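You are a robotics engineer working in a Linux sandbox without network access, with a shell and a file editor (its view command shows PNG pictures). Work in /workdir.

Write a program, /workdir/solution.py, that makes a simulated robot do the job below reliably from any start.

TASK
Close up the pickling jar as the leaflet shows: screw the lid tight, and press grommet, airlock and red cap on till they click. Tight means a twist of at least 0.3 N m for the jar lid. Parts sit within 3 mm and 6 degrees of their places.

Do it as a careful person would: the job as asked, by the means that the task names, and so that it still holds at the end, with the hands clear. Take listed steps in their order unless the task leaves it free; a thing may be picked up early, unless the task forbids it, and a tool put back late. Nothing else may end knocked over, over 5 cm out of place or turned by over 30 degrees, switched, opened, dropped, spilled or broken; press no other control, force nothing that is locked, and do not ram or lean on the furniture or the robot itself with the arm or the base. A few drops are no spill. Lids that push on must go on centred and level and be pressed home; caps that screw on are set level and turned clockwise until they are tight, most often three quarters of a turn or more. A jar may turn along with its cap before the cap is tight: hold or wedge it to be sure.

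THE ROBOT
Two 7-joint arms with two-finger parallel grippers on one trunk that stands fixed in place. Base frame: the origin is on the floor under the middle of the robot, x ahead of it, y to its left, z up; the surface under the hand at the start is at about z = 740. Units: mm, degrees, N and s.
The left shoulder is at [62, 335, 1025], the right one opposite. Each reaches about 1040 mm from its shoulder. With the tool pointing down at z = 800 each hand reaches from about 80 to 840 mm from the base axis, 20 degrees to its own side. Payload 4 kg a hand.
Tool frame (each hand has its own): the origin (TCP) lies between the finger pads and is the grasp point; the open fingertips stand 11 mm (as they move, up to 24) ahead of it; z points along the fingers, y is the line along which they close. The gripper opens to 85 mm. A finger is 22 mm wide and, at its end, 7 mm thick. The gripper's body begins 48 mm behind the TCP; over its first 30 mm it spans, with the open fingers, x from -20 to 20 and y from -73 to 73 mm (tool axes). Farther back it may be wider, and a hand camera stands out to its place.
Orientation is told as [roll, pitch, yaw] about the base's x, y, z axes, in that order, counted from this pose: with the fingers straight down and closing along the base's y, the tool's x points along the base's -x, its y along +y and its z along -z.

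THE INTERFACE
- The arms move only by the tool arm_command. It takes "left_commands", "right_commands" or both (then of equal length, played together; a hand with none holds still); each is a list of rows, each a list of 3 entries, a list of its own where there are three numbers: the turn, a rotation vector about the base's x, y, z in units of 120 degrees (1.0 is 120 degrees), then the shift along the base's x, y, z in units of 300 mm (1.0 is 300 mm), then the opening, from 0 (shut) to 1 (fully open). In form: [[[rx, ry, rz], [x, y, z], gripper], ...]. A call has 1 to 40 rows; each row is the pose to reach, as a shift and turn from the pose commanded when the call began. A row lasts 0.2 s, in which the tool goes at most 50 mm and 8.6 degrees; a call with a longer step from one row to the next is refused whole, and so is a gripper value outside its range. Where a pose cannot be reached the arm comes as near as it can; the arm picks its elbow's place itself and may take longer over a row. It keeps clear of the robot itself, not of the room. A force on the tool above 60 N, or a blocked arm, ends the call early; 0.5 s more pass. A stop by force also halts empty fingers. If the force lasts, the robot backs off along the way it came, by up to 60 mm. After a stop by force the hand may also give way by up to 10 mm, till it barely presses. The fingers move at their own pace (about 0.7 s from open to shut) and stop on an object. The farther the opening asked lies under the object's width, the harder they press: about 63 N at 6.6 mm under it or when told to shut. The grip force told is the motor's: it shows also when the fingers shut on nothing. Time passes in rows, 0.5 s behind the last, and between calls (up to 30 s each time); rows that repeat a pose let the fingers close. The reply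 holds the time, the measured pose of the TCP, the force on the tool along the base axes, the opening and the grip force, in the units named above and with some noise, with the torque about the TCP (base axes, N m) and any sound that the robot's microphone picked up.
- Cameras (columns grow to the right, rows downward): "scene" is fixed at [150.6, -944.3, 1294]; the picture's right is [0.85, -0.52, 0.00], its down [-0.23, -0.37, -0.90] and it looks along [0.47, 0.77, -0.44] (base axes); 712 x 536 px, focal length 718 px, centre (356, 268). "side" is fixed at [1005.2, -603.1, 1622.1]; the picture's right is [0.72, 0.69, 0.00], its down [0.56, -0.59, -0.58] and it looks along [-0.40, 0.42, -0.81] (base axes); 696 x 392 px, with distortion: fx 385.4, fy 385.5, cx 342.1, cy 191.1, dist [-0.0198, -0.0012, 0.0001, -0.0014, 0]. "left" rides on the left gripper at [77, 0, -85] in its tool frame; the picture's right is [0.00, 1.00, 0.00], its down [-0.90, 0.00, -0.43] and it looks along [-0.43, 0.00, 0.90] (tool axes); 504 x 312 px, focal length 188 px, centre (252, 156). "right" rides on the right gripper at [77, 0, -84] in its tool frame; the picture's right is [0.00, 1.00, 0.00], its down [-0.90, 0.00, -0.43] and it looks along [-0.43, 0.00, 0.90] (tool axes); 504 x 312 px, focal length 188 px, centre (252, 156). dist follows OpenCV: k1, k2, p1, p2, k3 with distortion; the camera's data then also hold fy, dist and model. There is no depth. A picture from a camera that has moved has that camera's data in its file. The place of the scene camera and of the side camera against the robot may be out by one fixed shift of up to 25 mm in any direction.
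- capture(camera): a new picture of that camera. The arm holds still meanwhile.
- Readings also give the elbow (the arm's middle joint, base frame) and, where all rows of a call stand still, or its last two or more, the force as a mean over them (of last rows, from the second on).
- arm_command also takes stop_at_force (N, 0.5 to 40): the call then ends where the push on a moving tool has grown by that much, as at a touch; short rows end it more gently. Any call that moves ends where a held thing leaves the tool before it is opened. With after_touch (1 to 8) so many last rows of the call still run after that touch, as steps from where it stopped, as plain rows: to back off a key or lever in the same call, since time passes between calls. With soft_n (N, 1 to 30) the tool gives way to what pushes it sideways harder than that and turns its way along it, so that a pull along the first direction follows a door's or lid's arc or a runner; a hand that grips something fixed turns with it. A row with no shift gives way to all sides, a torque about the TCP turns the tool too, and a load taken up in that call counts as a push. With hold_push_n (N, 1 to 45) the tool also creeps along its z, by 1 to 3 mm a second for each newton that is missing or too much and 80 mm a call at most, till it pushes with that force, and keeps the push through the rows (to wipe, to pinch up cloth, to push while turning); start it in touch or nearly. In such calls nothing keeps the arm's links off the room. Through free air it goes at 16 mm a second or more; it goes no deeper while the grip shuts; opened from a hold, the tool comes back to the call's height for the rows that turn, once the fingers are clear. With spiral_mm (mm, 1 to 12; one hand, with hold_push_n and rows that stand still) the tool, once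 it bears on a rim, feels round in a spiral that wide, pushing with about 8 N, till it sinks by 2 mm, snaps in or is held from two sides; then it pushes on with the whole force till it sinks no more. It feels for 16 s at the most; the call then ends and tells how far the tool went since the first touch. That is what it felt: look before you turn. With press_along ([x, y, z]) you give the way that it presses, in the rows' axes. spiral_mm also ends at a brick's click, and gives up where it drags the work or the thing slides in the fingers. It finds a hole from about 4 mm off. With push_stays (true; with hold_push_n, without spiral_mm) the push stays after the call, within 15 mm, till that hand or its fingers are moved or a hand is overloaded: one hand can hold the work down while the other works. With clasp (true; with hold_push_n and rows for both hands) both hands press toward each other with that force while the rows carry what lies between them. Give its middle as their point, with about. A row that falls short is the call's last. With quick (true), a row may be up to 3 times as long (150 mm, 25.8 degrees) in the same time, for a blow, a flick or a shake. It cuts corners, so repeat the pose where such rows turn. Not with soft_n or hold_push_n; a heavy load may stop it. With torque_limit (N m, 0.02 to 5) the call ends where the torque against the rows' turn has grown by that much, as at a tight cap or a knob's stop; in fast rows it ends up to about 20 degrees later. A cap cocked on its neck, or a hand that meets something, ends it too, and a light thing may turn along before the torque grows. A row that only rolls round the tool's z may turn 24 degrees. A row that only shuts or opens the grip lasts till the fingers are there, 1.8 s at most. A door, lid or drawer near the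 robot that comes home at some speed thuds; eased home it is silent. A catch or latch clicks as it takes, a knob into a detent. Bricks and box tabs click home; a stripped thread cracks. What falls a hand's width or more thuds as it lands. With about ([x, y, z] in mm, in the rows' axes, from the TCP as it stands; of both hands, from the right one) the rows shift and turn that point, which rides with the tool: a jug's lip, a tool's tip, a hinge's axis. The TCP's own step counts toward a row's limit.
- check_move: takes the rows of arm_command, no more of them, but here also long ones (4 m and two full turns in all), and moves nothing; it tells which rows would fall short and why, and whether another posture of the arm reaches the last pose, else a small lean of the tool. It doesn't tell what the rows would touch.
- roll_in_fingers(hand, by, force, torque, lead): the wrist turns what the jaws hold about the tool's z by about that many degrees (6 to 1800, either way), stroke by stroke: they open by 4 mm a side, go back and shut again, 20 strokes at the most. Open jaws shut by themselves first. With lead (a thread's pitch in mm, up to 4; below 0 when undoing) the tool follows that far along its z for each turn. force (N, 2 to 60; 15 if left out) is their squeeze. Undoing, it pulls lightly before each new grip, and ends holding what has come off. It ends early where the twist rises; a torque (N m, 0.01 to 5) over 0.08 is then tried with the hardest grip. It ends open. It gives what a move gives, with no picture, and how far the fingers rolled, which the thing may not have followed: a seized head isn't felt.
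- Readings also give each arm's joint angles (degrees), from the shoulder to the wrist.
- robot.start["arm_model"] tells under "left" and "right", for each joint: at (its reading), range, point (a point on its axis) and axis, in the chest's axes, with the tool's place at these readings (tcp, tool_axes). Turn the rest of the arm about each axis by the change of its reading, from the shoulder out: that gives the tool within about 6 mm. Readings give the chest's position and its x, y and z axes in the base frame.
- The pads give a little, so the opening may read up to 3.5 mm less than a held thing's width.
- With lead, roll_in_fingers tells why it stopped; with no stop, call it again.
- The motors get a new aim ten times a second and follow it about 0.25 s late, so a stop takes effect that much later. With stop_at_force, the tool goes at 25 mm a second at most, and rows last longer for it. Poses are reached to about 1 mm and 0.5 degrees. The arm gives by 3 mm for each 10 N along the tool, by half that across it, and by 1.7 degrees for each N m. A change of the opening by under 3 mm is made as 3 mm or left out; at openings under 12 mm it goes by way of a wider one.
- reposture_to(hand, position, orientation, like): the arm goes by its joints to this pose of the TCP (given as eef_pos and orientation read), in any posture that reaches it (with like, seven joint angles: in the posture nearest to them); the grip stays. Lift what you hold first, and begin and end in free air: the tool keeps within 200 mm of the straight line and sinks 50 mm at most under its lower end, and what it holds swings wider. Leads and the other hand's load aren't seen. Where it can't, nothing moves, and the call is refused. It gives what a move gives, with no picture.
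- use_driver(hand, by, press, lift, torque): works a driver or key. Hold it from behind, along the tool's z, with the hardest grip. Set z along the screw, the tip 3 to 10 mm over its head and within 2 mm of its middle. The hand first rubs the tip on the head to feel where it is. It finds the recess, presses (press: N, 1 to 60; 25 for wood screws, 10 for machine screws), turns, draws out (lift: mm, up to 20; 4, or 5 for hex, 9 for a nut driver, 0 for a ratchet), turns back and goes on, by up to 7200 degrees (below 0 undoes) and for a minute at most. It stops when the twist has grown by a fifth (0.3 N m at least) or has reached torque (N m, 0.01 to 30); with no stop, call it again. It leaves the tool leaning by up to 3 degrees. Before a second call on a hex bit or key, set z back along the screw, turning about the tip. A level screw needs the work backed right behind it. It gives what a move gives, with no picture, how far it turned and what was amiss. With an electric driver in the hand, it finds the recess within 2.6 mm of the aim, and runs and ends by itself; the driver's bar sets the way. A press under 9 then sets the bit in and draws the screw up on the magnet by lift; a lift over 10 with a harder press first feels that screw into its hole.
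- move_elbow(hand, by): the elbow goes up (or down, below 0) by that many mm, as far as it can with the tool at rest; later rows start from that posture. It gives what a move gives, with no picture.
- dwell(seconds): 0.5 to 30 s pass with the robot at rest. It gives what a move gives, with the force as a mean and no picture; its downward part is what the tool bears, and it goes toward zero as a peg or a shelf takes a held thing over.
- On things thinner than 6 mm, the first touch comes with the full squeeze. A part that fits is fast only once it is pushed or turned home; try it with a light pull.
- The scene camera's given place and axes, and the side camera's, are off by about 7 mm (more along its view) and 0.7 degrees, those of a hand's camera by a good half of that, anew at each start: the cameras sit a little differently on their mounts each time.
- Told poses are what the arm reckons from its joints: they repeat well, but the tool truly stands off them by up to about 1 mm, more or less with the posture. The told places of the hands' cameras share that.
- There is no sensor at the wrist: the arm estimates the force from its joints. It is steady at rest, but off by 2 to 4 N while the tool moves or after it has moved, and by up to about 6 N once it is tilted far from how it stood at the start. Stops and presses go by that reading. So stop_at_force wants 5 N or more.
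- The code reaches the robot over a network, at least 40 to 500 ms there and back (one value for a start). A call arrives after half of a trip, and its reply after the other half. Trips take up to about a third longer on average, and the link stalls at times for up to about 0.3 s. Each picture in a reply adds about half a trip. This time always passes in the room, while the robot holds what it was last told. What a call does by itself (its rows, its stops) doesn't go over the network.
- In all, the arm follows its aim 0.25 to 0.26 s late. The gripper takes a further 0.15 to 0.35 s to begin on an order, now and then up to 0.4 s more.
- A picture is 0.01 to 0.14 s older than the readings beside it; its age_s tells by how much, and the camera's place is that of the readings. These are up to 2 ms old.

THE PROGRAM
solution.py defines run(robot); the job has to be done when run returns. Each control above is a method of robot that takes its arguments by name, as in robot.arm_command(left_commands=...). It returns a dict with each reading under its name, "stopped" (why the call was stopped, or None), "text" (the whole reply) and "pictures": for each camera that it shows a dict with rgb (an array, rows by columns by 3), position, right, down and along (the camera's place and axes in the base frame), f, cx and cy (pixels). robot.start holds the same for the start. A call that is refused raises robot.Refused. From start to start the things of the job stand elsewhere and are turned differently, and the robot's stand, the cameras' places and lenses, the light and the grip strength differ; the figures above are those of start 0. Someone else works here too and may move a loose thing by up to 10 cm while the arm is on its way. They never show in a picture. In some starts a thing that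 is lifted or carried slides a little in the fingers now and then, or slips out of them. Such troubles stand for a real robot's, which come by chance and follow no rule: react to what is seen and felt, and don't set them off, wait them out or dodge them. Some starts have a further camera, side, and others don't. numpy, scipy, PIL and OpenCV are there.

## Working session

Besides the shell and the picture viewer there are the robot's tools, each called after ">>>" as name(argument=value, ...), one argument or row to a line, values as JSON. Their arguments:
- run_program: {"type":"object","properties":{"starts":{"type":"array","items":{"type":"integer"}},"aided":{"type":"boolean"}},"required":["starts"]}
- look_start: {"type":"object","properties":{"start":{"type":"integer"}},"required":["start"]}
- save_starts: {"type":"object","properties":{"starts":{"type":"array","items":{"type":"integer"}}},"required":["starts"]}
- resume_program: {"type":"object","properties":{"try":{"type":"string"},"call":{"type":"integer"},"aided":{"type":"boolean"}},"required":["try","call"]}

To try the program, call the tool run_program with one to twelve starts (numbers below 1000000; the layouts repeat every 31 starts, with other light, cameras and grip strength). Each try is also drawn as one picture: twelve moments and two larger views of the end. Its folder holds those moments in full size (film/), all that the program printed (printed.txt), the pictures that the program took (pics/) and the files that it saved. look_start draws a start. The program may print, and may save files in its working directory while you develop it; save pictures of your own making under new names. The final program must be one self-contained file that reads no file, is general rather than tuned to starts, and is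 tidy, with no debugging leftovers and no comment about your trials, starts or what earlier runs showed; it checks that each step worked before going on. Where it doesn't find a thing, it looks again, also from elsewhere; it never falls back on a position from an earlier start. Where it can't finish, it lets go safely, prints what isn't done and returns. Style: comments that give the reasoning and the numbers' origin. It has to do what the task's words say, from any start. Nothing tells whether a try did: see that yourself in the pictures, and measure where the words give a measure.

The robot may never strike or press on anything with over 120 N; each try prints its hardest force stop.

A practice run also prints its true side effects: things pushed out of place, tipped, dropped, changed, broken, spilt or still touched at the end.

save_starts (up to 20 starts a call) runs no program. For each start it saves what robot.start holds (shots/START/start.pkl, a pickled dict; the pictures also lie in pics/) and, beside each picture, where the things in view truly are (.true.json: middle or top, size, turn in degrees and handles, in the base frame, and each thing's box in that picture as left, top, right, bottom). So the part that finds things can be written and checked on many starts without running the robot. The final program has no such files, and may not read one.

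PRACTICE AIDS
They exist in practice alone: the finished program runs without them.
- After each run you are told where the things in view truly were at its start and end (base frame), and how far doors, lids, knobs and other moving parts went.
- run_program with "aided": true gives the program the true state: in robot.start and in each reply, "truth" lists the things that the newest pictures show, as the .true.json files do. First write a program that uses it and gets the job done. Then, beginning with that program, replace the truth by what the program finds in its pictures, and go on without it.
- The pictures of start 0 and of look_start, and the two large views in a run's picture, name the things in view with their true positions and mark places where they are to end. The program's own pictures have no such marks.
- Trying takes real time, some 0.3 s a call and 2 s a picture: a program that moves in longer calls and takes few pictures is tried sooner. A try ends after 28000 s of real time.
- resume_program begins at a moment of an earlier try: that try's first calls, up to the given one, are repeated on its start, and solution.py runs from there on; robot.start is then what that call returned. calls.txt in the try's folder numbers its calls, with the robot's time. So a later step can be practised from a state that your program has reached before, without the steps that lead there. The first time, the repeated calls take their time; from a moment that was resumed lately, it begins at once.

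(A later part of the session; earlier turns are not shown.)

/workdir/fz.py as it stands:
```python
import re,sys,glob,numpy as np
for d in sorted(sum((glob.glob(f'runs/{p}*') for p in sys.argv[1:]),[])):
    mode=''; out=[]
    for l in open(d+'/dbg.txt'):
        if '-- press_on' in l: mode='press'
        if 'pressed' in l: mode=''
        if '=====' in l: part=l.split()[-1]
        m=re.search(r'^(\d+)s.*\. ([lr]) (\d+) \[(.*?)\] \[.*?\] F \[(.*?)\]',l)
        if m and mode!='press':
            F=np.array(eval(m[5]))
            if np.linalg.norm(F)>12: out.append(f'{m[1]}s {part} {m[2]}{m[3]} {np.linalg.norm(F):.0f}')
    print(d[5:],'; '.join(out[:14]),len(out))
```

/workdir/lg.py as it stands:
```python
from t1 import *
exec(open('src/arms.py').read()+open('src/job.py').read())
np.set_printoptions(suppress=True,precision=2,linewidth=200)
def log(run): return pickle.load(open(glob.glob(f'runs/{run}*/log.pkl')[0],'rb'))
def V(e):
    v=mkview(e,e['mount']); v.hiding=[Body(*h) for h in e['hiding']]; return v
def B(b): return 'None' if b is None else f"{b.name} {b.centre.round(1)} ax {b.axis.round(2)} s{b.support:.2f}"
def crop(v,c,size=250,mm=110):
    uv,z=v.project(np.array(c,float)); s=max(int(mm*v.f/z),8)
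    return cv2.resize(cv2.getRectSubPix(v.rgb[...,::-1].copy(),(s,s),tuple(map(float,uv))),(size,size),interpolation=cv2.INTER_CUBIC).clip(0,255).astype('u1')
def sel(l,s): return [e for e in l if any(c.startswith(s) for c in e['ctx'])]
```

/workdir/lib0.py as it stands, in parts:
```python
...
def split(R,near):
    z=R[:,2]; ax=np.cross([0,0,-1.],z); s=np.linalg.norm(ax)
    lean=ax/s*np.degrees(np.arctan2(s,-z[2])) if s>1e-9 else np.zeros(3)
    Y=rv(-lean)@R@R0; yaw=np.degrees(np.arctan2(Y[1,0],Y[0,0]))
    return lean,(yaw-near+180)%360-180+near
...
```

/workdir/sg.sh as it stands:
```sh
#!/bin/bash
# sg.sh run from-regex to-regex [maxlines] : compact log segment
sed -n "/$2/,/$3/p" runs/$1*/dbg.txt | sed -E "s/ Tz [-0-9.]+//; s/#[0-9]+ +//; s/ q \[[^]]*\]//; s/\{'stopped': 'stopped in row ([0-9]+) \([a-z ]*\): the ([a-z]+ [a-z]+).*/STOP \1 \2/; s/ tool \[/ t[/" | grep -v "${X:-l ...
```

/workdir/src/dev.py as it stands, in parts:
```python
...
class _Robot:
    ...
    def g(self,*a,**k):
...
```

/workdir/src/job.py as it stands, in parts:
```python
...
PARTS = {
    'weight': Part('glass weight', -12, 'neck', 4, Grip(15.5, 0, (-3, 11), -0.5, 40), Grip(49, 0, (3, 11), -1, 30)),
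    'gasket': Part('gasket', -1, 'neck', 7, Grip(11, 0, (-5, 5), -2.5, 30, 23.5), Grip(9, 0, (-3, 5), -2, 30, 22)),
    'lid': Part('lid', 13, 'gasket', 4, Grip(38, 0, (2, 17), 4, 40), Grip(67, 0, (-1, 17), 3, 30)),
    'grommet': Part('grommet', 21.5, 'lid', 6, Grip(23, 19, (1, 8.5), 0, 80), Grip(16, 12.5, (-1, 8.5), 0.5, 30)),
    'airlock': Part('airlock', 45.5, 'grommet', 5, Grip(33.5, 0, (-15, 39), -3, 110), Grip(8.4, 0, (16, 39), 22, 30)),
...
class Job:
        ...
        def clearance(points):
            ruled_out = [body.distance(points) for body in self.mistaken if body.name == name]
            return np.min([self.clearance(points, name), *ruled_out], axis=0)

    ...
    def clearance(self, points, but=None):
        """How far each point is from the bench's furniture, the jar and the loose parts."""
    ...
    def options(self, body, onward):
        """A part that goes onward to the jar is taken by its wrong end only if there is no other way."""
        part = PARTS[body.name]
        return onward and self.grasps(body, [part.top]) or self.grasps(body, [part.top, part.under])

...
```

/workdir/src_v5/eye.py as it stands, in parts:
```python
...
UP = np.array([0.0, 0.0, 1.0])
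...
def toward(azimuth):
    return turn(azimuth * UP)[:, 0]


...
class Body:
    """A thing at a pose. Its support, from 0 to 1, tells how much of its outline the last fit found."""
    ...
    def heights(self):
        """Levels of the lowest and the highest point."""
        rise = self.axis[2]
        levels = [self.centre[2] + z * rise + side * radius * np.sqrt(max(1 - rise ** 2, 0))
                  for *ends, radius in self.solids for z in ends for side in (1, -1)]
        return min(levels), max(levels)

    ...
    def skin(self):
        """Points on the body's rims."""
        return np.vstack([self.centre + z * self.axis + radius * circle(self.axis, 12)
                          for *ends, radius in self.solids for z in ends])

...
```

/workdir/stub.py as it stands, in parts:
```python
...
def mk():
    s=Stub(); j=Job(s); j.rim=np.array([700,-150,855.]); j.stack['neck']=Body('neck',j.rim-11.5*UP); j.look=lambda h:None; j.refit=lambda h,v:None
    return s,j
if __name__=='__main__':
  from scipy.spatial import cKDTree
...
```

>>> run_program(
  starts=[812085,589073,841141,88060,498904,780479,271958,43616,6662,154074,679495,601934],
)

```text
start 812085: the program ran to its end; ended at 562 s after 316 calls; force stops 0; side effects: none; picture: runs/021_start812085/film.png
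truly, at the start (base frame, mm): glass weight middle [762.0, 186.0, 759.0], turned 147.0 degrees; jar gasket middle [642.0, 180.0, 753.0], turned -104.0 degrees; float cup middle [594.0, -106.0, 756.0], turned -144.0 degrees; jar lid middle [568.0, -23.0, 761.0], turned 164.0 degrees; grommet middle [607.0, -152.0, 748.0], turned 143.0 degrees; airlock middle [511.0, -532.0, 757.0], turned 3.0 degrees; airlock cap middle [562.0, -220.0, 746.0], turned 152.0 degrees; lid board middle [674.0, 98.0, 744.0], turned -86.0 degrees
truly, at the end (base frame, mm): glass weight middle [700.0, -150.0, 843.0], turned 167.0 degrees; jar gasket middle [701.0, -150.0, 854.0], turned -121.0 degrees; float cup middle [700.0, -150.0, 914.0], turned -147.0 degrees; jar lid middle [700.0, -150.0, 860.0], turned 155.0 degrees; grommet middle [700.0, -150.0, 877.0], turned 128.0 degrees; airlock middle [700.0, -150.0, 901.0], turned 25.0 degrees; airlock cap middle [700.0, -150.0, 938.0], turned 164.0 degrees; airlock board middle [669.0, -430.0, 757.0], turned -100.0 degrees; spout middle [576.0, -675.0, 801.0], turned -90.0 degrees; pickling jar middle [700.0, -150.0, 797.0], turned -94.0 degrees; carbon cartridge middle [685.0, -645.0, 785.0], turned -90.0 degrees; inlet elbow middle [589.0, -735.0, 766.0], turned -90.0 degrees; lid board middle [674.0, 98.0, 744.0], turned -86.0 degrees
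glass weight: the glass weight slipped out of the fingers
The jar is closed up.

start 589073: the program ran to its end; ended at 553 s after 279 calls; force stops 0; side effects: none; picture: runs/021_start589073/film.png
truly, at the start (base frame, mm): glass weight middle [672.0, 49.0, 756.0], turned 120.0 degrees; jar gasket middle [583.0, 219.0, 753.0], turned -106.0 degrees; float cup middle [642.0, -211.0, 756.0], turned 154.0 degrees; jar lid middle [752.0, 193.0, 765.0], turned -95.0 degrees; grommet middle [698.0, -399.0, 756.0], turned 11.0 degrees; airlock middle [606.0, -576.0, 757.0], turned -92.0 degrees; airlock cap middle [718.0, -290.0, 751.0], turned 67.0 degrees; lid board middle [668.0, 172.0, 744.0], turned -91.0 degrees; pickling jar middle [700.0, -100.0, 797.0], turned -90.0 degrees; airlock board middle [650.0, -375.0, 757.0], turned -118.0 degrees; spout middle [576.0, -625.0, 801.0], turned -90.0 degrees; pickling jar leaflet middle [926.0, 117.0, 873.0], turned -91.0 degrees
truly, at the end (base frame, mm): glass weight middle [700.0, -99.0, 843.0], turned 127.0 degrees; jar gasket middle [700.0, -100.0, 854.0], turned -114.0 degrees; float cup middle [700.0, -100.0, 914.0], turned 169.0 degrees; jar lid middle [700.0, -100.0, 860.0], turned -81.0 degrees; grommet middle [700.0, -100.0, 877.0], turned 36.0 degrees; airlock middle [700.0, -100.0, 901.0], turned 158.0 degrees; airlock cap middle [700.0, -100.0, 938.0], turned 62.0 degrees; airlock board middle [650.0, -376.0, 757.0], turned -118.0 degrees; spout middle [576.0, -625.0, 801.0], turned -90.0 degrees; carbon cartridge middle [685.0, -595.0, 785.0], turned -90.0 degrees; lid board middle [668.0, 172.0, 744.0], turned -91.0 degrees; inlet elbow middle [589.0, -685.0, 766.0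], turned -90.0 degrees; mineral cartridge middle [695.0, -665.0, 785.0], turned -90.0 degrees; fittings board middle [595.0, -710.0, 751.0], turned -90.0 degrees; pickling jar middle [700.0, -100.0, 797.0], turned -94.0 degrees; drain stopper middle [595.0, -740.0, 762.0], turned -90.0 degrees
The jar is closed up.

start 841141: the program ran to its end; ended at 529 s after 285 calls; force stops 0; side effects: none; picture: runs/021_start841141/film.png
truly, at the start (base frame, mm): glass weight middle [559.0, -128.0, 751.0], turned -14.0 degrees; jar gasket middle [630.0, 18.0, 750.0], turned -8.0 degrees; float cup middle [733.0, -461.0, 756.0], turned -27.0 degrees; jar lid middle [557.0, 270.0, 762.0], turned -90.0 degrees; grommet middle [631.0, -221.0, 756.0], turned 164.0 degrees; airlock middle [812.0, -344.0, 757.0], turned 6.0 degrees; airlock cap middle [784.0, -198.0, 746.0], turned -103.0 degrees; airlock board middle [607.0, -320.0, 757.0], turned -90.0 degrees; lid board middle [635.0, 139.0, 744.0], turned -92.0 degrees; pickling jar middle [700.0, -100.0, 797.0], turned -90.0 degrees; spout middle [576.0, -625.0, 801.0], turned -90.0 degrees
truly, at the end (base frame, mm): glass weight middle [699.0, -101.0, 843.0], turned -19.0 degrees; jar gasket middle [700.0, -100.0, 854.0], turned 2.0 degrees; float cup middle [698.0, -101.0, 914.0], turned 47.0 degrees; jar lid middle [700.0, -100.0, 860.0], turned -153.0 degrees; grommet middle [700.0, -100.0, 877.0], turned 172.0 degrees; airlock middle [700.0, -100.0, 901.0], turned -113.0 degrees; airlock cap middle [700.0, -100.0, 938.0], turned -104.0 degrees; airlock board middle [607.0, -320.0, 757.0], turned -90.0 degrees; spout middle [576.0, -625.0, 801.0], turned -90.0 degrees; carbon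 cartridge middle [685.0, -595.0, 785.0], turned -90.0 degrees; lid board middle [635.0, 139.0, 744.0], turned -92.0 degrees; inlet elbow middle [589.0, -685.0, 766.0], turned -90.0 degrees; mineral cartridge middle [695.0, -665.0, 785.0], turned -90.0 degrees; fittings board middle [595.0, -710.0, 751.0], turned -90.0 degrees; pickling jar middle [700.0, -100.0, 797.0], turned -94.0 degrees; drain stopper middle [595.0, -740.0, 762.0], turned -90.0 degrees
The jar is closed up.

start 88060: the program ran to its end; ended at 599 s after 326 calls; force stops 0; side effects: none; picture: runs/021_start88060/film.png
truly, at the start (base frame, mm): glass weight middle [739.0, 209.0, 759.0], turned 178.0 degrees; jar gasket middle [575.0, 42.0, 750.0], turned 60.0 degrees; float cup middle [739.0, -437.0, 750.0], turned -117.0 degrees; jar lid middle [729.0, 30.0, 762.0], turned -102.0 degrees; grommet middle [570.0, -92.0, 748.0], turned 47.0 degrees; airlock middle [508.0, -242.0, 756.0], turned 98.0 degrees; airlock cap middle [712.0, -246.0, 754.0], turned 79.0 degrees; spout middle [576.0, -625.0, 801.0], turned -90.0 degrees; airlock board middle [635.0, -320.0, 757.0], turned -94.0 degrees; carbon cartridge middle [685.0, -595.0, 785.0], turned -90.0 degrees; inlet elbow middle [589.0, -685.0, 766.0], turned -90.0 degrees; mineral cartridge middle [695.0, -665.0, 785.0], turned -90.0 degrees; lid board middle [662.0, 152.0, 744.0], turned -104.0 degrees; fittings board middle [595.0, -710.0, 751.0], turned -90.0 degrees; pickling jar middle [700.0, -100.0, 797.0], turned -90.0 degrees; drain stopper middle [595.0, -740.0, 762.0], turned -90.0 degrees
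truly, at the end (base frame, mm): glass weight middle [700.0, -99.0, 843.0], turned 155.0 degrees; jar gasket middle [699.0, -100.0, 854.0], turned 36.0 degrees; float cup middle [701.0, -98.0, 914.0], turned -142.0 degrees; jar lid middle [700.0, -100.0, 860.0], turned -153.0 degrees; grommet middle [700.0, -100.0, 877.0], turned 44.0 degrees; airlock middle [700.0, -100.0, 901.0], turned -175.0 degrees; airlock cap middle [700.0, -100.0, 938.0], turned 90.0 degrees; airlock board middle [636.0, -319.0, 757.0], turned -95.0 degrees; spout middle [576.0, -625.0, 801.0], turned -90.0 degrees; carbon cartridge middle [685.0, -595.0, 785.0], turned -90.0 degrees; inlet elbow middle [589.0, -685.0, 766.0], turned -90.0 degrees; lid board middle [662.0, 152.0, 744.0], turned -104.0 degrees; mineral cartridge middle [695.0, -665.0, 785.0], turned -90.0 degrees; fittings board middle [595.0, -710.0, 751.0], turned -90.0 degrees; pickling jar middle [700.0, -100.0, 797.0], turned -93.0 degrees; drain stopper middle [595.0, -740.0, 762.0], turned -90.0 degrees
lid: the lid slipped out of the fingers
The jar is closed up.

start 498904: the program ran to its end; ended at 636 s after 336 calls; force stops 0; side effects: none; picture: runs/021_start498904/film.png
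truly, at the start (base frame, mm): glass weight middle [575.0, -200.0, 751.0], turned -176.0 degrees; jar gasket middle [665.0, 268.0, 753.0], turned -12.0 degrees; float cup middle [730.0, -11.0, 750.0], turned 124.0 degrees; jar lid middle [600.0, 30.0, 761.0], turned 110.0 degrees; grommet middle [726.0, -209.0, 748.0], turned -42.0 degrees; airlock middle [523.0, -307.0, 757.0], turned 158.0 degrees; airlock cap middle [636.0, -470.0, 753.0], turned -125.0 degrees; airlock board middle [699.0, -377.0, 757.0], turned -93.0 degrees; spout middle [576.0, -625.0, 801.0], turned -90.0 degrees; carbon cartridge middle [685.0, -595.0, 785.0], turned -90.0 degrees; pickling jar middle [700.0, -100.0, 797.0], turned -90.0 degrees; inlet elbow middle [589.0, -685.0, 766.0], turned -90.0 degrees; lid board middle [693.0, 166.0, 744.0], turned -86.0 degrees; mineral cartridge middle [695.0, -665.0, 785.0], turned -90.0 degrees
truly, at the end (base frame, mm): glass weight middle [700.0, -100.0, 843.0], turned -169.0 degrees; jar gasket middle [699.0, -101.0, 854.0], turned -29.0 degrees; float cup middle [698.0, -99.0, 914.0], turned 0.0 degrees; jar lid middle [700.0, -100.0, 860.0], turned 95.0 degrees; grommet middle [700.0, -100.0, 877.0], turned -33.0 degrees; airlock middle [700.0, -100.0, 901.0], turned -152.0 degrees; airlock cap middle [700.0, -100.0, 938.0], turned -83.0 degrees; spout middle [576.0, -625.0, 801.0], turned -90.0 degrees; airlock board middle [699.0, -377.0, 757.0], turned -93.0 degrees; carbon cartridge middle [685.0, -595.0, 785.0], turned -90.0 degrees; inlet elbow middle [589.0, -685.0, 766.0], turned -90.0 degrees; lid board middle [692.0, 166.0, 744.0], turned -85.0 degrees; mineral cartridge middle [695.0, -665.0, 785.0], turned -90.0 degrees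; fittings board middle [595.0, -710.0, 751.0], turned -90.0 degrees; pickling jar middle [700.0, -100.0, 797.0], turned -94.0 degrees; drain stopper middle [595.0, -740.0, 762.0], turned -90.0 degrees
gasket: the gasket slipped out of the fingers
The jar is closed up.

start 780479: the program ran to its end; ended at 391 s after 235 calls; force stops 0; side effects: pk jar tipped; picture: runs/021_start780479/film.png
truly, at the start (base frame, mm): glass weight middle [626.0, 193.0, 751.0], turned 14.0 degrees; jar gasket middle [795.0, -100.0, 745.0], turned -123.0 degrees; float cup middle [601.0, -184.0, 756.0], turned -147.0 degrees; jar lid middle [592.0, -33.0, 764.0], turned -76.0 degrees; grommet middle [639.0, -548.0, 748.0], turned 138.0 degrees; airlock middle [547.0, -301.0, 757.0], turned -168.0 degrees; airlock cap middle [746.0, -576.0, 746.0], turned 39.0 degrees; lid board middle [681.0, 45.0, 744.0], turned -77.0 degrees; airlock board middle [684.0, -414.0, 757.0], turned -94.0 degrees; spout middle [576.0, -725.0, 801.0], turned -90.0 degrees; pickling jar middle [700.0, -200.0, 797.0], turned -90.0 degrees
truly, at the end (base frame, mm): glass weight middle [699.0, -267.0, 830.0], turned 32.0 degrees; jar gasket middle [811.0, -159.0, 745.0], turned -123.0 degrees; float cup middle [601.0, -184.0, 756.0], turned -147.0 degrees; jar lid middle [592.0, -33.0, 764.0], turned -76.0 degrees; grommet middle [639.0, -548.0, 748.0], turned 138.0 degrees; airlock middle [547.0, -301.0, 757.0], turned -168.0 degrees; airlock cap middle [746.0, -576.0, 746.0], turned 39.0 degrees; airlock board middle [684.0, -414.0, 757.0], turned -94.0 degrees; pickling jar middle [699.0, -230.0, 804.0], turned -89.0 degrees; spout middle [576.0, -725.0, 801.0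], turned -90.0 degrees; carbon cartridge middle [685.0, -695.0, 785.0], turned -90.0 degrees
gasket: it moved while the hand was on its way
gasket: something is in the way of the fingers
gasket: something is in the way of the fingers
gasket: something is in the way of the fingers
gasket: something is in the way of the fingers
gasket: something is in the way of the fingers
Not done: gasket, lid, grommet, airlock, float cup, red cap

start 271958: the program ran to its end; ended at 594 s after 312 calls; force stops 0; side effects: none; picture: runs/021_start271958/film.png
truly, at the start (base frame, mm): glass weight middle [760.0, 17.0, 759.0], turned 179.0 degrees; jar gasket middle [551.0, 6.0, 749.0], turned -70.0 degrees; float cup middle [573.0, -102.0, 756.0], turned 98.0 degrees; jar lid middle [725.0, 148.0, 765.0], turned 4.0 degrees; grommet middle [690.0, -357.0, 756.0], turned -125.0 degrees; airlock middle [751.0, -194.0, 757.0], turned -151.0 degrees; airlock cap middle [663.0, -450.0, 754.0], turned -11.0 degrees; airlock board middle [680.0, -364.0, 757.0], turned -101.0 degrees; spout middle [576.0, -625.0, 801.0], turned -90.0 degrees; lid board middle [672.0, 119.0, 744.0], turned -93.0 degrees; carbon cartridge middle [685.0, -595.0, 785.0], turned -90.0 degrees; pickling jar middle [700.0, -100.0, 797.0], turned -90.0 degrees; inlet elbow middle [589.0, -685.0, 766.0], turned -90.0 degrees; mineral cartridge middle [695.0, -665.0, 785.0], turned -90.0 degrees; fittings board middle [595.0, -710.0, 751.0], turned -90.0 degrees; drain stopper middle [595.0, -740.0, 762.0], turned -90.0 degrees
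truly, at the end (base frame, mm): glass weight middle [700.0, -100.0, 843.0], turned 155.0 degrees; jar gasket middle [700.0, -100.0, 854.0], turned -76.0 degrees; float cup middle [698.0, -100.0, 914.0], turned 96.0 degrees; jar lid middle [700.0, -100.0, 860.0], turned -29.0 degrees; grommet middle [700.0, -100.0, 877.0], turned -97.0 degrees; airlock middle [700.0, -100.0, 901.0], turned -131.0 degrees; airlock cap middle [700.0, -100.0, 938.0], turned 33.0 degrees; spout middle [576.0, -625.0, 801.0], turned -90.0 degrees; airlock board middle [680.0, -364.0, 757.0], turned -101.0 degrees; carbon cartridge middle [685.0, -595.0, 785.0], turned -90.0 degrees; inlet elbow middle [589.0, -685.0, 766.0], turned -90.0 degrees; mineral cartridge middle [695.0, -665.0, 785.0], turned -90.0 degrees; lid board middle [672.0, 119.0, 744.0], turned -93.0 degrees; fittings board middle [595.0, -710.0, 751.0], turned -90.0 degrees; pickling jar middle [700.0, -100.0, 797.0], turned -94.0 degrees; drain stopper middle [595.0, -740.0, 762.0], turned -90.0 degrees
The jar is closed up.

start 43616: the program ran to its end; ended at 675 s after 313 calls; force stops 0; side effects: none; picture: runs/021_start43616/film.png
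truly, at the start (base frame, mm): glass weight middle [587.0, -196.0, 751.0], turned -20.0 degrees; jar gasket middle [665.0, 107.0, 753.0], turned 165.0 degrees; float cup middle [536.0, -339.0, 750.0], turned -98.0 degrees; jar lid middle [573.0, -109.0, 757.0], turned -166.0 degrees; grommet middle [547.0, -317.0, 750.0], turned 48.0 degrees; airlock middle [753.0, -243.0, 757.0], turned -93.0 degrees; airlock cap middle [612.0, -413.0, 754.0], turned 142.0 degrees; lid board middle [676.0, 56.0, 744.0], turned -90.0 degrees; pickling jar middle [700.0, -150.0, 797.0], turned -90.0 degrees; airlock board middle [636.0, -401.0, 757.0], turned -97.0 degrees; spout middle [576.0, -675.0, 801.0], turned -90.0 degrees; carbon cartridge middle [685.0, -645.0, 785.0], turned -90.0 degrees; pickling jar leaflet middle [900.0, 73.0, 873.0], turned -87.0 degrees
truly, at the end (base frame, mm): glass weight middle [700.0, -150.0, 843.0], turned -10.0 degrees; jar gasket middle [700.0, -150.0, 854.0], turned 169.0 degrees; float cup middle [699.0, -152.0, 914.0], turned 95.0 degrees; jar lid middle [700.0, -150.0, 860.0], turned -174.0 degrees; grommet middle [700.0, -150.0, 877.0], turned 147.0 degrees; airlock middle [700.0, -150.0, 901.0], turned -122.0 degrees; airlock cap middle [700.0, -150.0, 938.0], turned -175.0 degrees; airlock board middle [636.0, -401.0, 757.0], turned -97.0 degrees; spout middle [576.0, -675.0, 801.0], turned -90.0 degrees; pickling jar middle [700.0, -150.0, 797.0], turned -93.0 degrees; carbon cartridge middle [685.0, -645.0, 785.0], turned -90.0 degrees; inlet elbow middle [589.0, -735.0, 766.0], turned -90.0 degrees
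grommet: the float cup had to be moved first
The jar is closed up.

start 6662: the program ran to its end; ended at 498 s after 284 calls; force stops 0; side effects: none; picture: runs/021_start6662/film.png
truly, at the start (base frame, mm): glass weight middle [579.0, -146.0, 751.0], turned -155.0 degrees; jar gasket middle [562.0, 79.0, 753.0], turned 177.0 degrees; float cup middle [679.0, -87.0, 756.0], turned 172.0 degrees; jar lid middle [558.0, -14.0, 764.0], turned -178.0 degrees; grommet middle [551.0, -223.0, 748.0], turned 12.0 degrees; airlock middle [673.0, -313.0, 765.0], turned 36.0 degrees; airlock cap middle [622.0, -470.0, 754.0], turned -45.0 degrees; lid board middle [651.0, 67.0, 744.0], turned -81.0 degrees; spout middle [576.0, -725.0, 801.0], turned -90.0 degrees; airlock board middle [707.0, -397.0, 757.0], turned -88.0 degrees
truly, at the end (base frame, mm): glass weight middle [701.0, -201.0, 843.0], turned -147.0 degrees; jar gasket middle [700.0, -200.0, 854.0], turned 151.0 degrees; float cup middle [699.0, -201.0, 914.0], turned -177.0 degrees; jar lid middle [700.0, -200.0, 860.0], turned 157.0 degrees; grommet middle [700.0, -200.0, 877.0], turned 27.0 degrees; airlock middle [700.0, -200.0, 901.0], turned -154.0 degrees; airlock cap middle [700.0, -200.0, 938.0], turned -3.0 degrees; airlock board middle [707.0, -397.0, 757.0], turned -88.0 degrees; pickling jar middle [700.0, -200.0, 797.0], turned -94.0 degrees; spout middle [576.0, -725.0, 801.0], turned -90.0 degrees; carbon cartridge middle [685.0, -695.0, 785.0], turned -90.0 degrees; lid board middle [651.0, 67.0, 744.0], turned -81.0 degrees
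The jar is closed up.

start 154074: the program ran to its end; ended at 797 s after 386 calls; force stops 0; side effects: none; picture: runs/021_start154074/film.png
truly, at the start (base frame, mm): glass weight middle [565.0, 187.0, 757.0], turned -145.0 degrees; jar gasket middle [567.0, -94.0, 745.0], turned 51.0 degrees; float cup middle [717.0, -246.0, 750.0], turned -10.0 degrees; jar lid middle [733.0, 242.0, 765.0], turned -129.0 degrees; grommet middle [543.0, -348.0, 748.0], turned -2.0 degrees; airlock middle [721.0, -464.0, 765.0], turned 50.0 degrees; airlock cap middle [611.0, -297.0, 752.0], turned 178.0 degrees; lid board middle [673.0, 161.0, 744.0], turned -92.0 degrees; pickling jar middle [700.0, -100.0, 797.0], turned -90.0 degrees; airlock board middle [696.0, -367.0, 757.0], turned -101.0 degrees; spout middle [576.0, -625.0, 801.0], turned -90.0 degrees
truly, at the end (base frame, mm): glass weight middle [701.0, -101.0, 843.0], turned 173.0 degrees; jar gasket middle [701.0, -100.0, 854.0], turned 60.0 degrees; float cup middle [702.0, -99.0, 914.0], turned -29.0 degrees; jar lid middle [700.0, -100.0, 860.0], turned -156.0 degrees; grommet middle [700.0, -100.0, 877.0], turned 39.0 degrees; airlock middle [700.0, -100.0, 901.0], turned -152.0 degrees; airlock cap middle [700.0, -100.0, 938.0], turned -146.0 degrees; spout middle [576.0, -625.0, 801.0], turned -90.0 degrees; airlock board middle [701.0, -361.0, 757.0], turned -99.0 degrees; carbon cartridge middle [685.0, -595.0, 785.0], turned -90.0 degrees; inlet elbow middle [589.0, -685.0, 766.0], turned -90.0 degrees; lid board middle [673.0, 161.0, 744.0], turned -92.0 degrees; mineral cartridge middle [695.0, -665.0, 785.0], turned -90.0 degrees; fittings board middle [595.0,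 -710.0, 751.0], turned -90.0 degrees; pickling jar middle [700.0, -100.0, 797.0], turned -93.0 degrees; drain stopper middle [595.0, -740.0, 762.0], turned -90.0 degrees
red cap: it does not click
The jar is closed up.

start 679495: the program ran to its end; ended at 529 s after 284 calls; force stops 0; side effects: none; picture: runs/021_start679495/film.png
truly, at the start (base frame, mm): glass weight middle [631.0, 16.0, 759.0], turned 115.0 degrees; jar gasket middle [745.0, 264.0, 745.0], turned 54.0 degrees; float cup middle [771.0, -226.0, 756.0], turned -96.0 degrees; jar lid middle [563.0, -108.0, 757.0], turned -114.0 degrees; grommet middle [634.0, -326.0, 756.0], turned 29.0 degrees; airlock middle [697.0, -460.0, 757.0], turned 22.0 degrees; airlock cap middle [576.0, -358.0, 754.0], turned -119.0 degrees; airlock board middle [629.0, -331.0, 757.0], turned -79.0 degrees; lid board middle [657.0, 117.0, 744.0], turned -99.0 degrees; spout middle [576.0, -625.0, 801.0], turned -90.0 degrees; pickling jar middle [700.0, -100.0, 797.0], turned -90.0 degrees
truly, at the end (base frame, mm): glass weight middle [700.0, -100.0, 843.0], turned 111.0 degrees; jar gasket middle [699.0, -100.0, 854.0], turned 33.0 degrees; float cup middle [701.0, -99.0, 914.0], turned -84.0 degrees; jar lid middle [700.0, -100.0, 860.0], turned -112.0 degrees; grommet middle [700.0, -100.0, 877.0], turned 58.0 degrees; airlock middle [700.0, -100.0, 901.0], turned -153.0 degrees; airlock cap middle [700.0, -100.0, 938.0], turned -92.0 degrees; airlock board middle [629.0, -331.0, 757.0], turned -79.0 degrees; spout middle [576.0, -625.0, 801.0], turned -90.0 degrees; carbon cartridge middle [685.0, -595.0, 785.0], turned -90.0 degrees; inlet elbow middle [589.0, -685.0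, 766.0], turned -90.0 degrees; lid board middle [657.0, 117.0, 744.0], turned -99.0 degrees; mineral cartridge middle [695.0, -665.0, 785.0], turned -90.0 degrees; fittings board middle [595.0, -710.0, 751.0], turned -90.0 degrees; pickling jar middle [700.0, -100.0, 797.0], turned -93.0 degrees; drain stopper middle [595.0, -740.0, 762.0], turned -90.0 degrees
The jar is closed up.

start 601934: the program ran to its end; ended at 643 s after 298 calls; force stops 0; side effects: none; picture: runs/021_start601934/film.png
truly, at the start (base frame, mm): glass weight middle [552.0, 148.0, 759.0], turned -46.0 degrees; jar gasket middle [627.0, 271.0, 751.0], turned -120.0 degrees; float cup middle [767.0, -197.0, 756.0], turned -173.0 degrees; jar lid middle [719.0, 18.0, 761.0], turned 28.0 degrees; grommet middle [746.0, -479.0, 748.0], turned -1.0 degrees; airlock middle [558.0, -358.0, 757.0], turned -40.0 degrees; airlock cap middle [543.0, -206.0, 746.0], turned 170.0 degrees; lid board middle [629.0, 151.0, 744.0], turned -91.0 degrees; pickling jar middle [700.0, -100.0, 797.0], turned -90.0 degrees
truly, at the end (base frame, mm): glass weight middle [699.0, -100.0, 843.0], turned -66.0 degrees; jar gasket middle [700.0, -100.0, 854.0], turned 178.0 degrees; float cup middle [702.0, -100.0, 914.0], turned -162.0 degrees; jar lid middle [700.0, -100.0, 860.0], turned 27.0 degrees; grommet middle [700.0, -100.0, 877.0], turned 101.0 degrees; airlock middle [700.0, -100.0, 901.0], turned 113.0 degrees; airlock cap middle [700.0, -100.0, 938.0], turned -177.0 degrees; spout middle [576.0, -625.0, 801.0], turned -90.0 degrees; airlock board middle [670.0, -330.0, 757.0], turned -90.0 degrees; carbon cartridge middle [685.0, -595.0, 785.0], turned -90.0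 degrees; lid board middle [629.0, 151.0, 744.0], turned -91.0 degrees; inlet elbow middle [589.0, -685.0, 766.0], turned -90.0 degrees; mineral cartridge middle [695.0, -665.0, 785.0], turned -90.0 degrees; fittings board middle [595.0, -710.0, 751.0], turned -90.0 degrees; pickling jar middle [700.0, -100.0, 797.0], turned -94.0 degrees; drain stopper middle [595.0, -740.0, 762.0], turned -90.0 degrees
The jar is closed up.
```

```bash
cd /workdir; W=175 ./sg.sh 021_start780479 '===== gasket' 'something is in the way' 60 | sed -E 's/ w [0-9.]+ [0-9.]+ / /' | cut -c1-135; python fz.py 021 | cut -c1-170 | head -30
```

```text
94s ===== gasket
98s . r 13 [450.2,-385.3,980.2] [0.2,25.1,-179.7] F [-0.3,2.4,-0.4] 
103s . l 22 [450.1,385.2,980.2] [0.1,25.2,-179.9] F [-2.4,0.1,-0.2] 
108s . l 17 [731.8,43.0,816.5] [-0.2,25.1,148.8] F [-2.3,-0.5,-0.4] 
110s . l 10 [637.2,-114.8,816.5] [0.0,25.0,149.4] F [-1.9,-0.3,0.0] 
110s located left 2 gasket [794.0,-100.9,743.8] tilt 0.9 sup 0.50 
110s grasp left cost 11.1 slant 30 lean 30 twist -28 open 25 w 11
115s . l 14 [757.7,-84.5,810.8] [0.0,29.7,120.0] F [-1.3,0.0,-0.5] 
115s TROUBLE in take it moved while the hand was on its way 
119s . l 14 [638.4,-115.5,814.3] [0.3,25.1,149.5] F [-0.1,0.3,-0.3] 
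122s . l 8 [674.2,-69.2,873.5] [-0.3,25.1,146.5] F [-0.6,-1.5,-0.6] 
122s located left 2 gasket [810.9,-159.9,742.1] tilt 0.6 sup 0.59 
122s . check ['row 18, 19, 20, 21, 22 (row 18: the arm would meet the other arm; short by 31.0 mm and 0.0 degrees; no clear posture rea
122s . check ['row 17, 18, 19, 20, 21, 22 (row 17: the arm would meet the other arm; short by 19.0 mm and 0.0 degrees; no clear posture
122s . check ['row 17, 18, 19, 20, 21 (row 17: the arm would meet the other arm; short by 26.0 mm and 0.0 degrees; no clear posture rea
122s . check ['row 19, 20, 21 (row 19: the arm would meet the other arm; short by 29.0 mm and 0.0 degrees; no clear posture reaches the
122s grasp right cost 182.6 slant 30 lean 30 twist 4 open 25 w 11
129s . l 18 [449.5,385.1,981.0] [0.2,25.1,179.8] F [-2.0,0.2,-0.2] 
134s . r 18 [786.1,-190.3,809.0] [-0.2,29.8,-165.3] F [0.0,0.1,1.7] 
135s . r 2 [788.6,-190.2,808.6] [0.0,29.8,-165.0] F [-5.6,0.5,8.7] 
136s . r 10 [791.2,-190.6,808.8] [0.0,29.5,-165.1] F [-3.2,2.2,-0.5] STOP 3 force on
138s . r 10 [791.9,-189.8,808.6] [0.0,29.5,-165.0] F [-2.2,1.4,0.6] STOP 3 force on
139s . r 3 [790.6,-190.6,810.0] [0.0,29.7,-165.0] F [-1.2,1.6,-1.0] 
140s . r 2 [784.7,-190.1,810.3] [-0.1,30.2,-165.1] F [-0.5,2.3,-1.6] 
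140s take False w 23.7 f 0.1 
140s grasp right cost 95.7 slant 30 lean 30 twist -73 open 18 w 11
147s . r 25 [774.7,-143.5,809.3] [0.2,29.9,120.0] F [-0.3,1.6,-2.0] 
148s . r 2 [777.0,-147.0,802.0] [0.2,29.8,120.0] F [-1.0,0.9,-0.8] 
149s . r 9 [779.6,-151.4,793.7] [0.3,29.9,120.1] F [-1.1,0.1,0.9] STOP 4 force on
151s . r 7 [780.5,-151.8,792.4] [-0.1,30.3,119.9] F [-2.2,1.2,-0.5] STOP 4 force on
152s . r 3 [779.6,-151.4,793.6] [-0.3,30.3,119.8] F [-2.7,0.0,-0.5] 
153s . r 2 [774.1,-142.1,810.0] [0.1,30.0,120.1] F [-0.3,1.5,0.2] 
153s take False w 17.8 f 0.0 
153s grasp right cost 140.4 slant 30 lean 30 twist -42 open 25 w 11
157s . r 11 [773.0,-155.9,823.2] [0.5,29.8,150.5] F [2.2,8.3,11.3] 
158s . r 3 [777.5,-157.4,817.5] [1.3,29.5,150.5] F [7.3,15.5,28.5] 
159s . r 12 [778.9,-156.4,819.1] [2.0,29.5,150.7] F [0.4,3.4,1.5] STOP 2 force on
160s . r 12 [780.1,-158.0,818.5] [1.7,29.6,150.7] F [2.2,2.6,0.5] STOP 3 force on
162s . r 3 [778.7,-157.0,820.1] [1.4,29.7,150.7] F [4.0,2.5,0.4] 
163s . r 2 [775.6,-157.6,823.2] [0.4,29.8,150.6] F [10.3,6.3,12.2] 
163s take False w 24.1 f 0.0 
163s grasp right cost 160.2 slant 30 lean 30 twist -27 open 25 w 11
165s . r 8 [775.5,-172.0,821.0] [1.4,29.9,166.1] F [9.4,11.0,24.6] 
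167s . r 2 [780.2,-178.1,799.3] [-0.8,29.4,164.2] F [17.6,6.4,18.3] 
168s . r 8 [780.7,-176.8,798.9] [-0.3,29.0,164.6] F [1.6,2.9,0.2] STOP 1 force on
169s . r 8 [784.8,-177.7,793.2] [-0.4,29.5,164.4] F [2.3,2.7,0.8] STOP 4 force on
170s . r 3 [783.4,-177.2,795.0] [-0.6,29.7,164.4] F [2.2,2.8,-0.6] 
171s . r 2 [772.7,-175.4,811.4] [-0.1,29.9,165.4] F [1.4,-0.5,-1.3] 
171s take False w 24.4 f 0.2 
175s . r 16 [667.6,-97.9,871.9] [-0.1,25.2,-167.1] F [-1.1,0.3,0.1] 
178s . r 9 [650.5,-196.6,873.2] [-0.1,25.1,-167.1] F [-1.8,1.3,-0.4] 
178s located right 2 gasket [810.7,-159.0,743.6] tilt 0.8 sup 0.69 
178s grasp right cost 95.3 slant 30 lean 30 twist -73 open 25 w 11
186s . r 26 [774.4,-142.9,810.9] [0.3,29.9,120.2] F [-0.9,0.1,-0.5] 
187s . r 2 [776.3,-147.1,801.8] [-0.3,29.9,119.9] F [-1.3,1.4,-0.8] 
188s . r 8 [781.2,-152.0,794.7] [0.0,29.9,120.1] F [1.2,2.3,0.3] STOP 5 force on
190s . r 7 [781.3,-152.8,793.9] [0.3,30.3,120.2] F [1.4,1.3,0.7] STOP 4 force on
191s . r 3 [779.6,-151.7,795.5] [0.3,30.3,120.3] F [3.8,1.5,0.5] 
192s . r 2 [773.7,-141.8,809.3] [-0.2,29.8,119.5] F [-0.8,0.6,0.2] 
192s take False w 24.8 f 0.0 
021_start154074  0
021_start271958  0
021_start43616 320s grommet l11 32 1
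021_start498904  0
021_start589073  0
021_start601934  0
021_start6662  0
021_start679495  0
021_start780479 157s gasket r11 14; 158s gasket r3 33; 163s gasket r2 17; 165s gasket r8 29; 167s gasket r2 26; 196s gasket r11 17; 197s gasket r3 29; 202s gasket r2 18; 
021_start812085  0
021_start841141  0
021_start88060  0
```

View /workdir/runs/021_start780479/film.png

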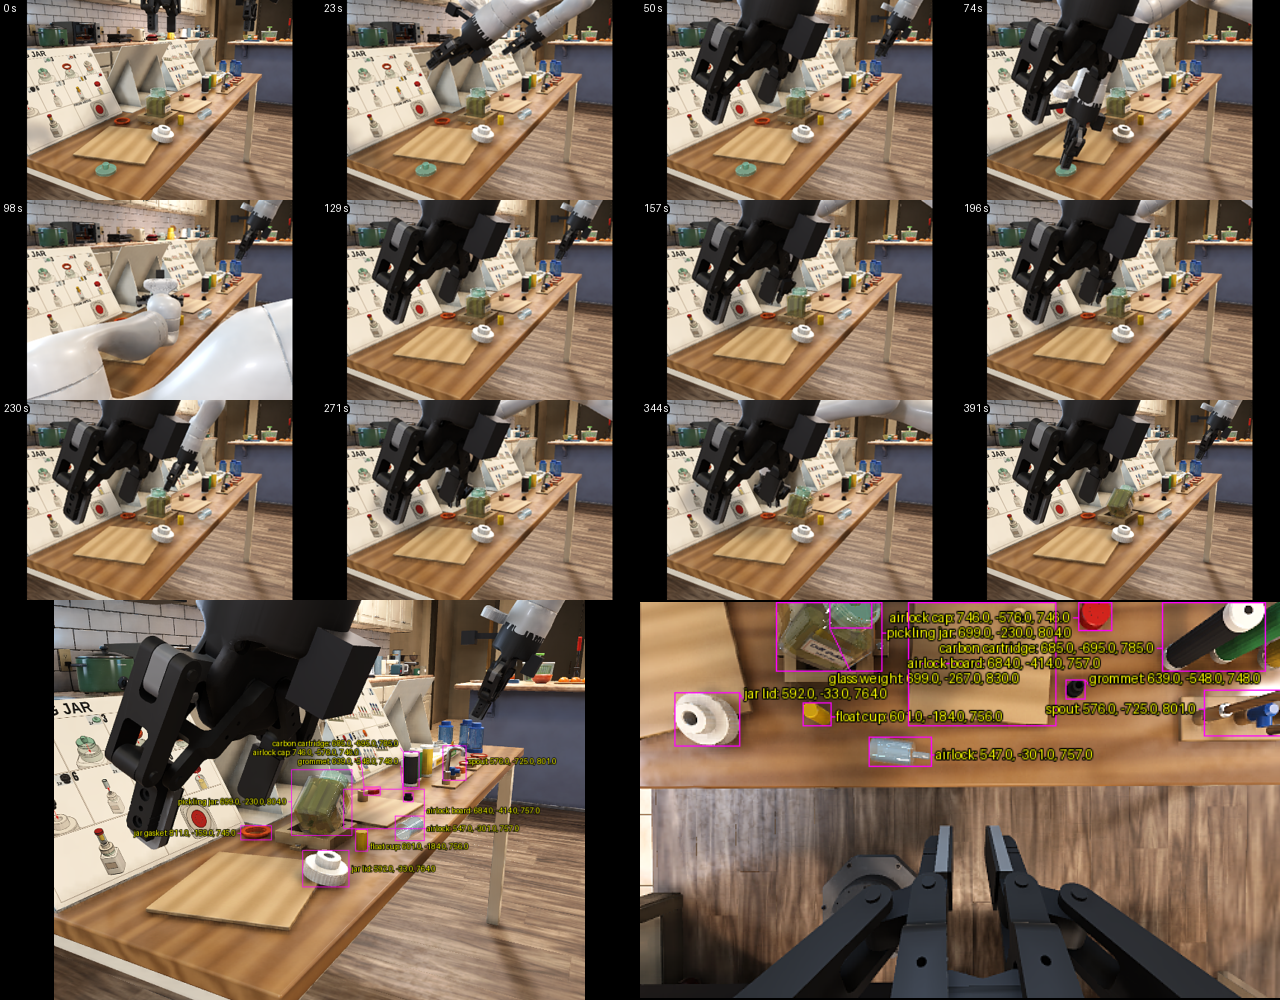

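```bash
cd /workdir; for f in runs/01[6-9]*/dbg.txt runs/021*/dbg.txt; do awk -v f=${f:5:15} '/located/{loc=$6" "$7} /lift_off/{loc="lift"} /hand_over/{loc="handover"} / grasp /{ if ($6>14) print f,loc,$4,$6,"slant",$8,"lean",$10}' $f; done | grep -v 780479 | cut -c1-120; cat > cov.py <<'EOF'
from stub import *
import sys
from multiprocessing import Pool
def one(a):
    name,x,y,jy,ax=a
    s,j=mk(); j.rim=np.array([700,jy,855.]); j.stack={'neck':Body('neck',j.rim-11.5*UP)}
    for n in list(PARTS)[1:list(PARTS).index(name)]: j.stack[n]=Body(n,j.rim+(PARTS[n].seat-8*(n=='lid'))*UP)
    b=Body(name,[x,y,0],ax); b.centre[2]+=740-b.heights()[0]
    if j.clearance(b.skin()).min()<0: return '  #'
    j.loose[name]=b; g=j.options(b,True)
    return '  -' if not g else f'{min(g[0].cost,99):3.0f}'
if __name__=='__main__':
    jy=int(sys.argv[1]); ys=range(jy+450,jy-480,-30)
    print(' '*12,''.join(f'{(y-jy)//10:3d}' for y in ys))
    with Pool(2) as p:
        for n in sys.argv[2:]:
            n,*az=n.split(':'); ax=toward(float(az[0])) if az else UP
            for x in (815,790,760): print(f'{n:8}{x} ',''.join(p.map(one,[(n,x,y,jy,ax) for y in ys])),flush=True)
EOF
time python cov.py -200 weight gasket lid grommet cup cap airlock:0 airlock:90 airlock:180 airlock:270
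```

```text
017_start199/db gasket [794.5,52.2,751.4] left 91.7 slant 30 lean 14
017_start199/db airlock [580.7,-435.3,755.8] right 14.3 slant 70 lean 25
019_start668545 grommet [546.1,-317.6,749.5] right 48.1 slant 70 lean 15
019_start860999 lift right 42.1 slant 20 lean 1
021_start43616/ grommet [547.3,-316.2,750.2] left 59.1 slant 40 lean 35
021_start498904 cup [726.7,-12.2,756.1] left 15.2 slant 100 lean 15
021_start841141 cap [783.2,-198.6,744.3] right 15.1 slant 40 lean 40
021_start88060/ cup [738.2,-436.5,749.2] right 27.8 slant 100 lean 18
              45 42 39 36 33 30 27 24 21 18 15 12  9  6  3  0 -3 -6 -9-12-15-18-21-24-27-30-33-36-39-42-45
weight  815   60 74 74 74 74 74 74 74 74 74 74 74 74 99 99 99 99 98 74 74 74 74 74 74 74 74 74 74 74 74 79
weight  790    6  7  7  7  7  7  7  7  7  7  7  7 28 50 86 99 65 50 28  7  7  7  7  7  7  7  7  7  7 28 45
weight  760    4  4  4  4  4  4  4  4  4  4  4  4  4  #  #  #  #  #  4  4  4  4  4  4  4  4  4  4  4  4  5
gasket  815   69 69 99 99 99 99 99 99 99 99 99 99 99 99 99 99 99 99 99 99 99 99 99 99 99 99 99 99 99 99 99
gasket  790    8  8  8  8  8  8  8  8  8  8  8  8 13 86 99 99 99 72 66 46 10  8  8  8  8  8  8  8  8  8  8
gasket  760    7  7  7  7  7  7  7  7  7  7  7  7  9  #  #  #  #  #  7  5  5  5  5  5  5  5  5  5  5  6  8
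lid     815   62 99 99 99 99 99 99 99 99 99 99 99 99 99 99 99 99 99 99 99 99 99 99 99 99 99 99 99 99 99 99
lid     790    5  8  8  8  8  8  8  8  8  8  8  8 38 52  #  #  # 52 38  8  8  8  8  8  8  8  8  8  8 27 50
lid     760    4  4  4  4  4  4  4  4  4  4  4  4  4  #  #  #  #  #  4  4  4  4  4  4  4  4  4  4  4  4  5
grommet 815    8 12 12 12 12 12 12 12 12 12 12 12 42 71 88 99 88 72 42 12 12 12 12 12 12 12 12 12 12 42 72
grommet 790    7  8  8  8  8  8  8  8  8  8  8  8  8 20 59 99 57 21  8  8  8  8  8  8  8  8  8  8  8  8  8
grommet 760    6  6  6  6  6  6  6  6  6  6  6  6  6  #  #  #  #  #  6  6  6  6  6  6  6  6  6  6  6  6  7
cup     815    7 11 11 11 11 11 11 11 11 11 11 11 42 71 97 99 97 71 42 11 11 11 11 11 11 11 11 11 11 25 46
cup     790    6  7  7  7  7  7  7  7  7  7  7  7  7  8 53 99 51  8  8  7  7  7  7  7  7  7  7  7  7  7  7
cup     760    6  6  6  6  5  5  5  5  5  5  5  5  6  #  #  #  #  #  5  5  5  5  5  5  5  5  5  5  5  5  6
cap     815   38 75 77 77 77 77 77 77 77 77 77 77 84 99 99 99 99 99 84 77 77 77 77 77 77 77 77 77 77 77 77
cap     790    7  9  9  9  9  9  9  9  9  9  9  9 37 59 99 99 91 59 37  9  9  9  9  9  9  9  9  9  9 27 38
cap     760    7  7  7  7  6  6  6  6  5  5  5  6  7  #  #  #  #  #  7  6  6  6  6  6  6  6  6  6  6  5  7
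airlock 815    #  #  #  #  #  #  #  #  #  #  #  #  #  #  #  #  #  #  #  #  #  #  #  #  #  #  #  #  #  #  #
airlock 790    5 11 93 99 99 99 99 99 99 99 99 99 99  #  #  #  #  # 99 99 99 99 99 99 99 99 99 99 99 99 99
airlock 760    4 11 52 53 53 53 53 53 53 53 53 53 53  #  #  #  #  # 53 53 53 53 53 53 53 53 53 53 53 53 53
airlock 815    5 12 12 12 12 13 13 12 11 11 11 11 13 13 19 63 99 72 32 18 14 12 12 12 12 12 12 12 13 13 13
airlock 790    5  5  6  7  7  7  6  5  5  6  6  6 10 13 48 93 99 48 41 16 12  6  6  7  7  7  7  7  7 12 12
airlock 760    5  5  5  5  5  5  5  5  5  5  4  5  #  #  #  #  #  #  #  7  6  5  5  5  5  5  5  5  6  6  6
airlock 815   14  #  #  #  #  #  #  #  #  #  #  #  #  #  #  #  #  #  #  #  #  #  #  #  #  #  #  #  #  #  #
airlock 790   14 10  9  8  8  8  8  8  8  8  8  8 14  #  #  #  #  # 23 26 27 16 15 14 13 12 12 11 10 10  9
airlock 760   10  9  8  8  8  8  8  8  8  8  8  8 13  #  #  #  #  # 23 26 27 16 15 14 13 12 12 11 10  9 15
airlock 815   12 12 11 11 11 11 11 11 11 11 13 17 31 72 99 61 19 14 13 12 12 12 12 12 11 11 11 11 11 11 14
airlock 790    6  6  6  6  6  6  6  6  6  5 11 15 41 51 99 92 46 14 11  6  6  6  6  6  6  6  6  9 16 16 23
airlock 760    5  4  4  4  4  4  5  4  5  5  6  6  #  #  #  #  #  #  #  5  5  5  5  4  4  4  4  5  5  5  6
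real	1m21.673s
user	2m32.087s
sys	0m0.194s
```

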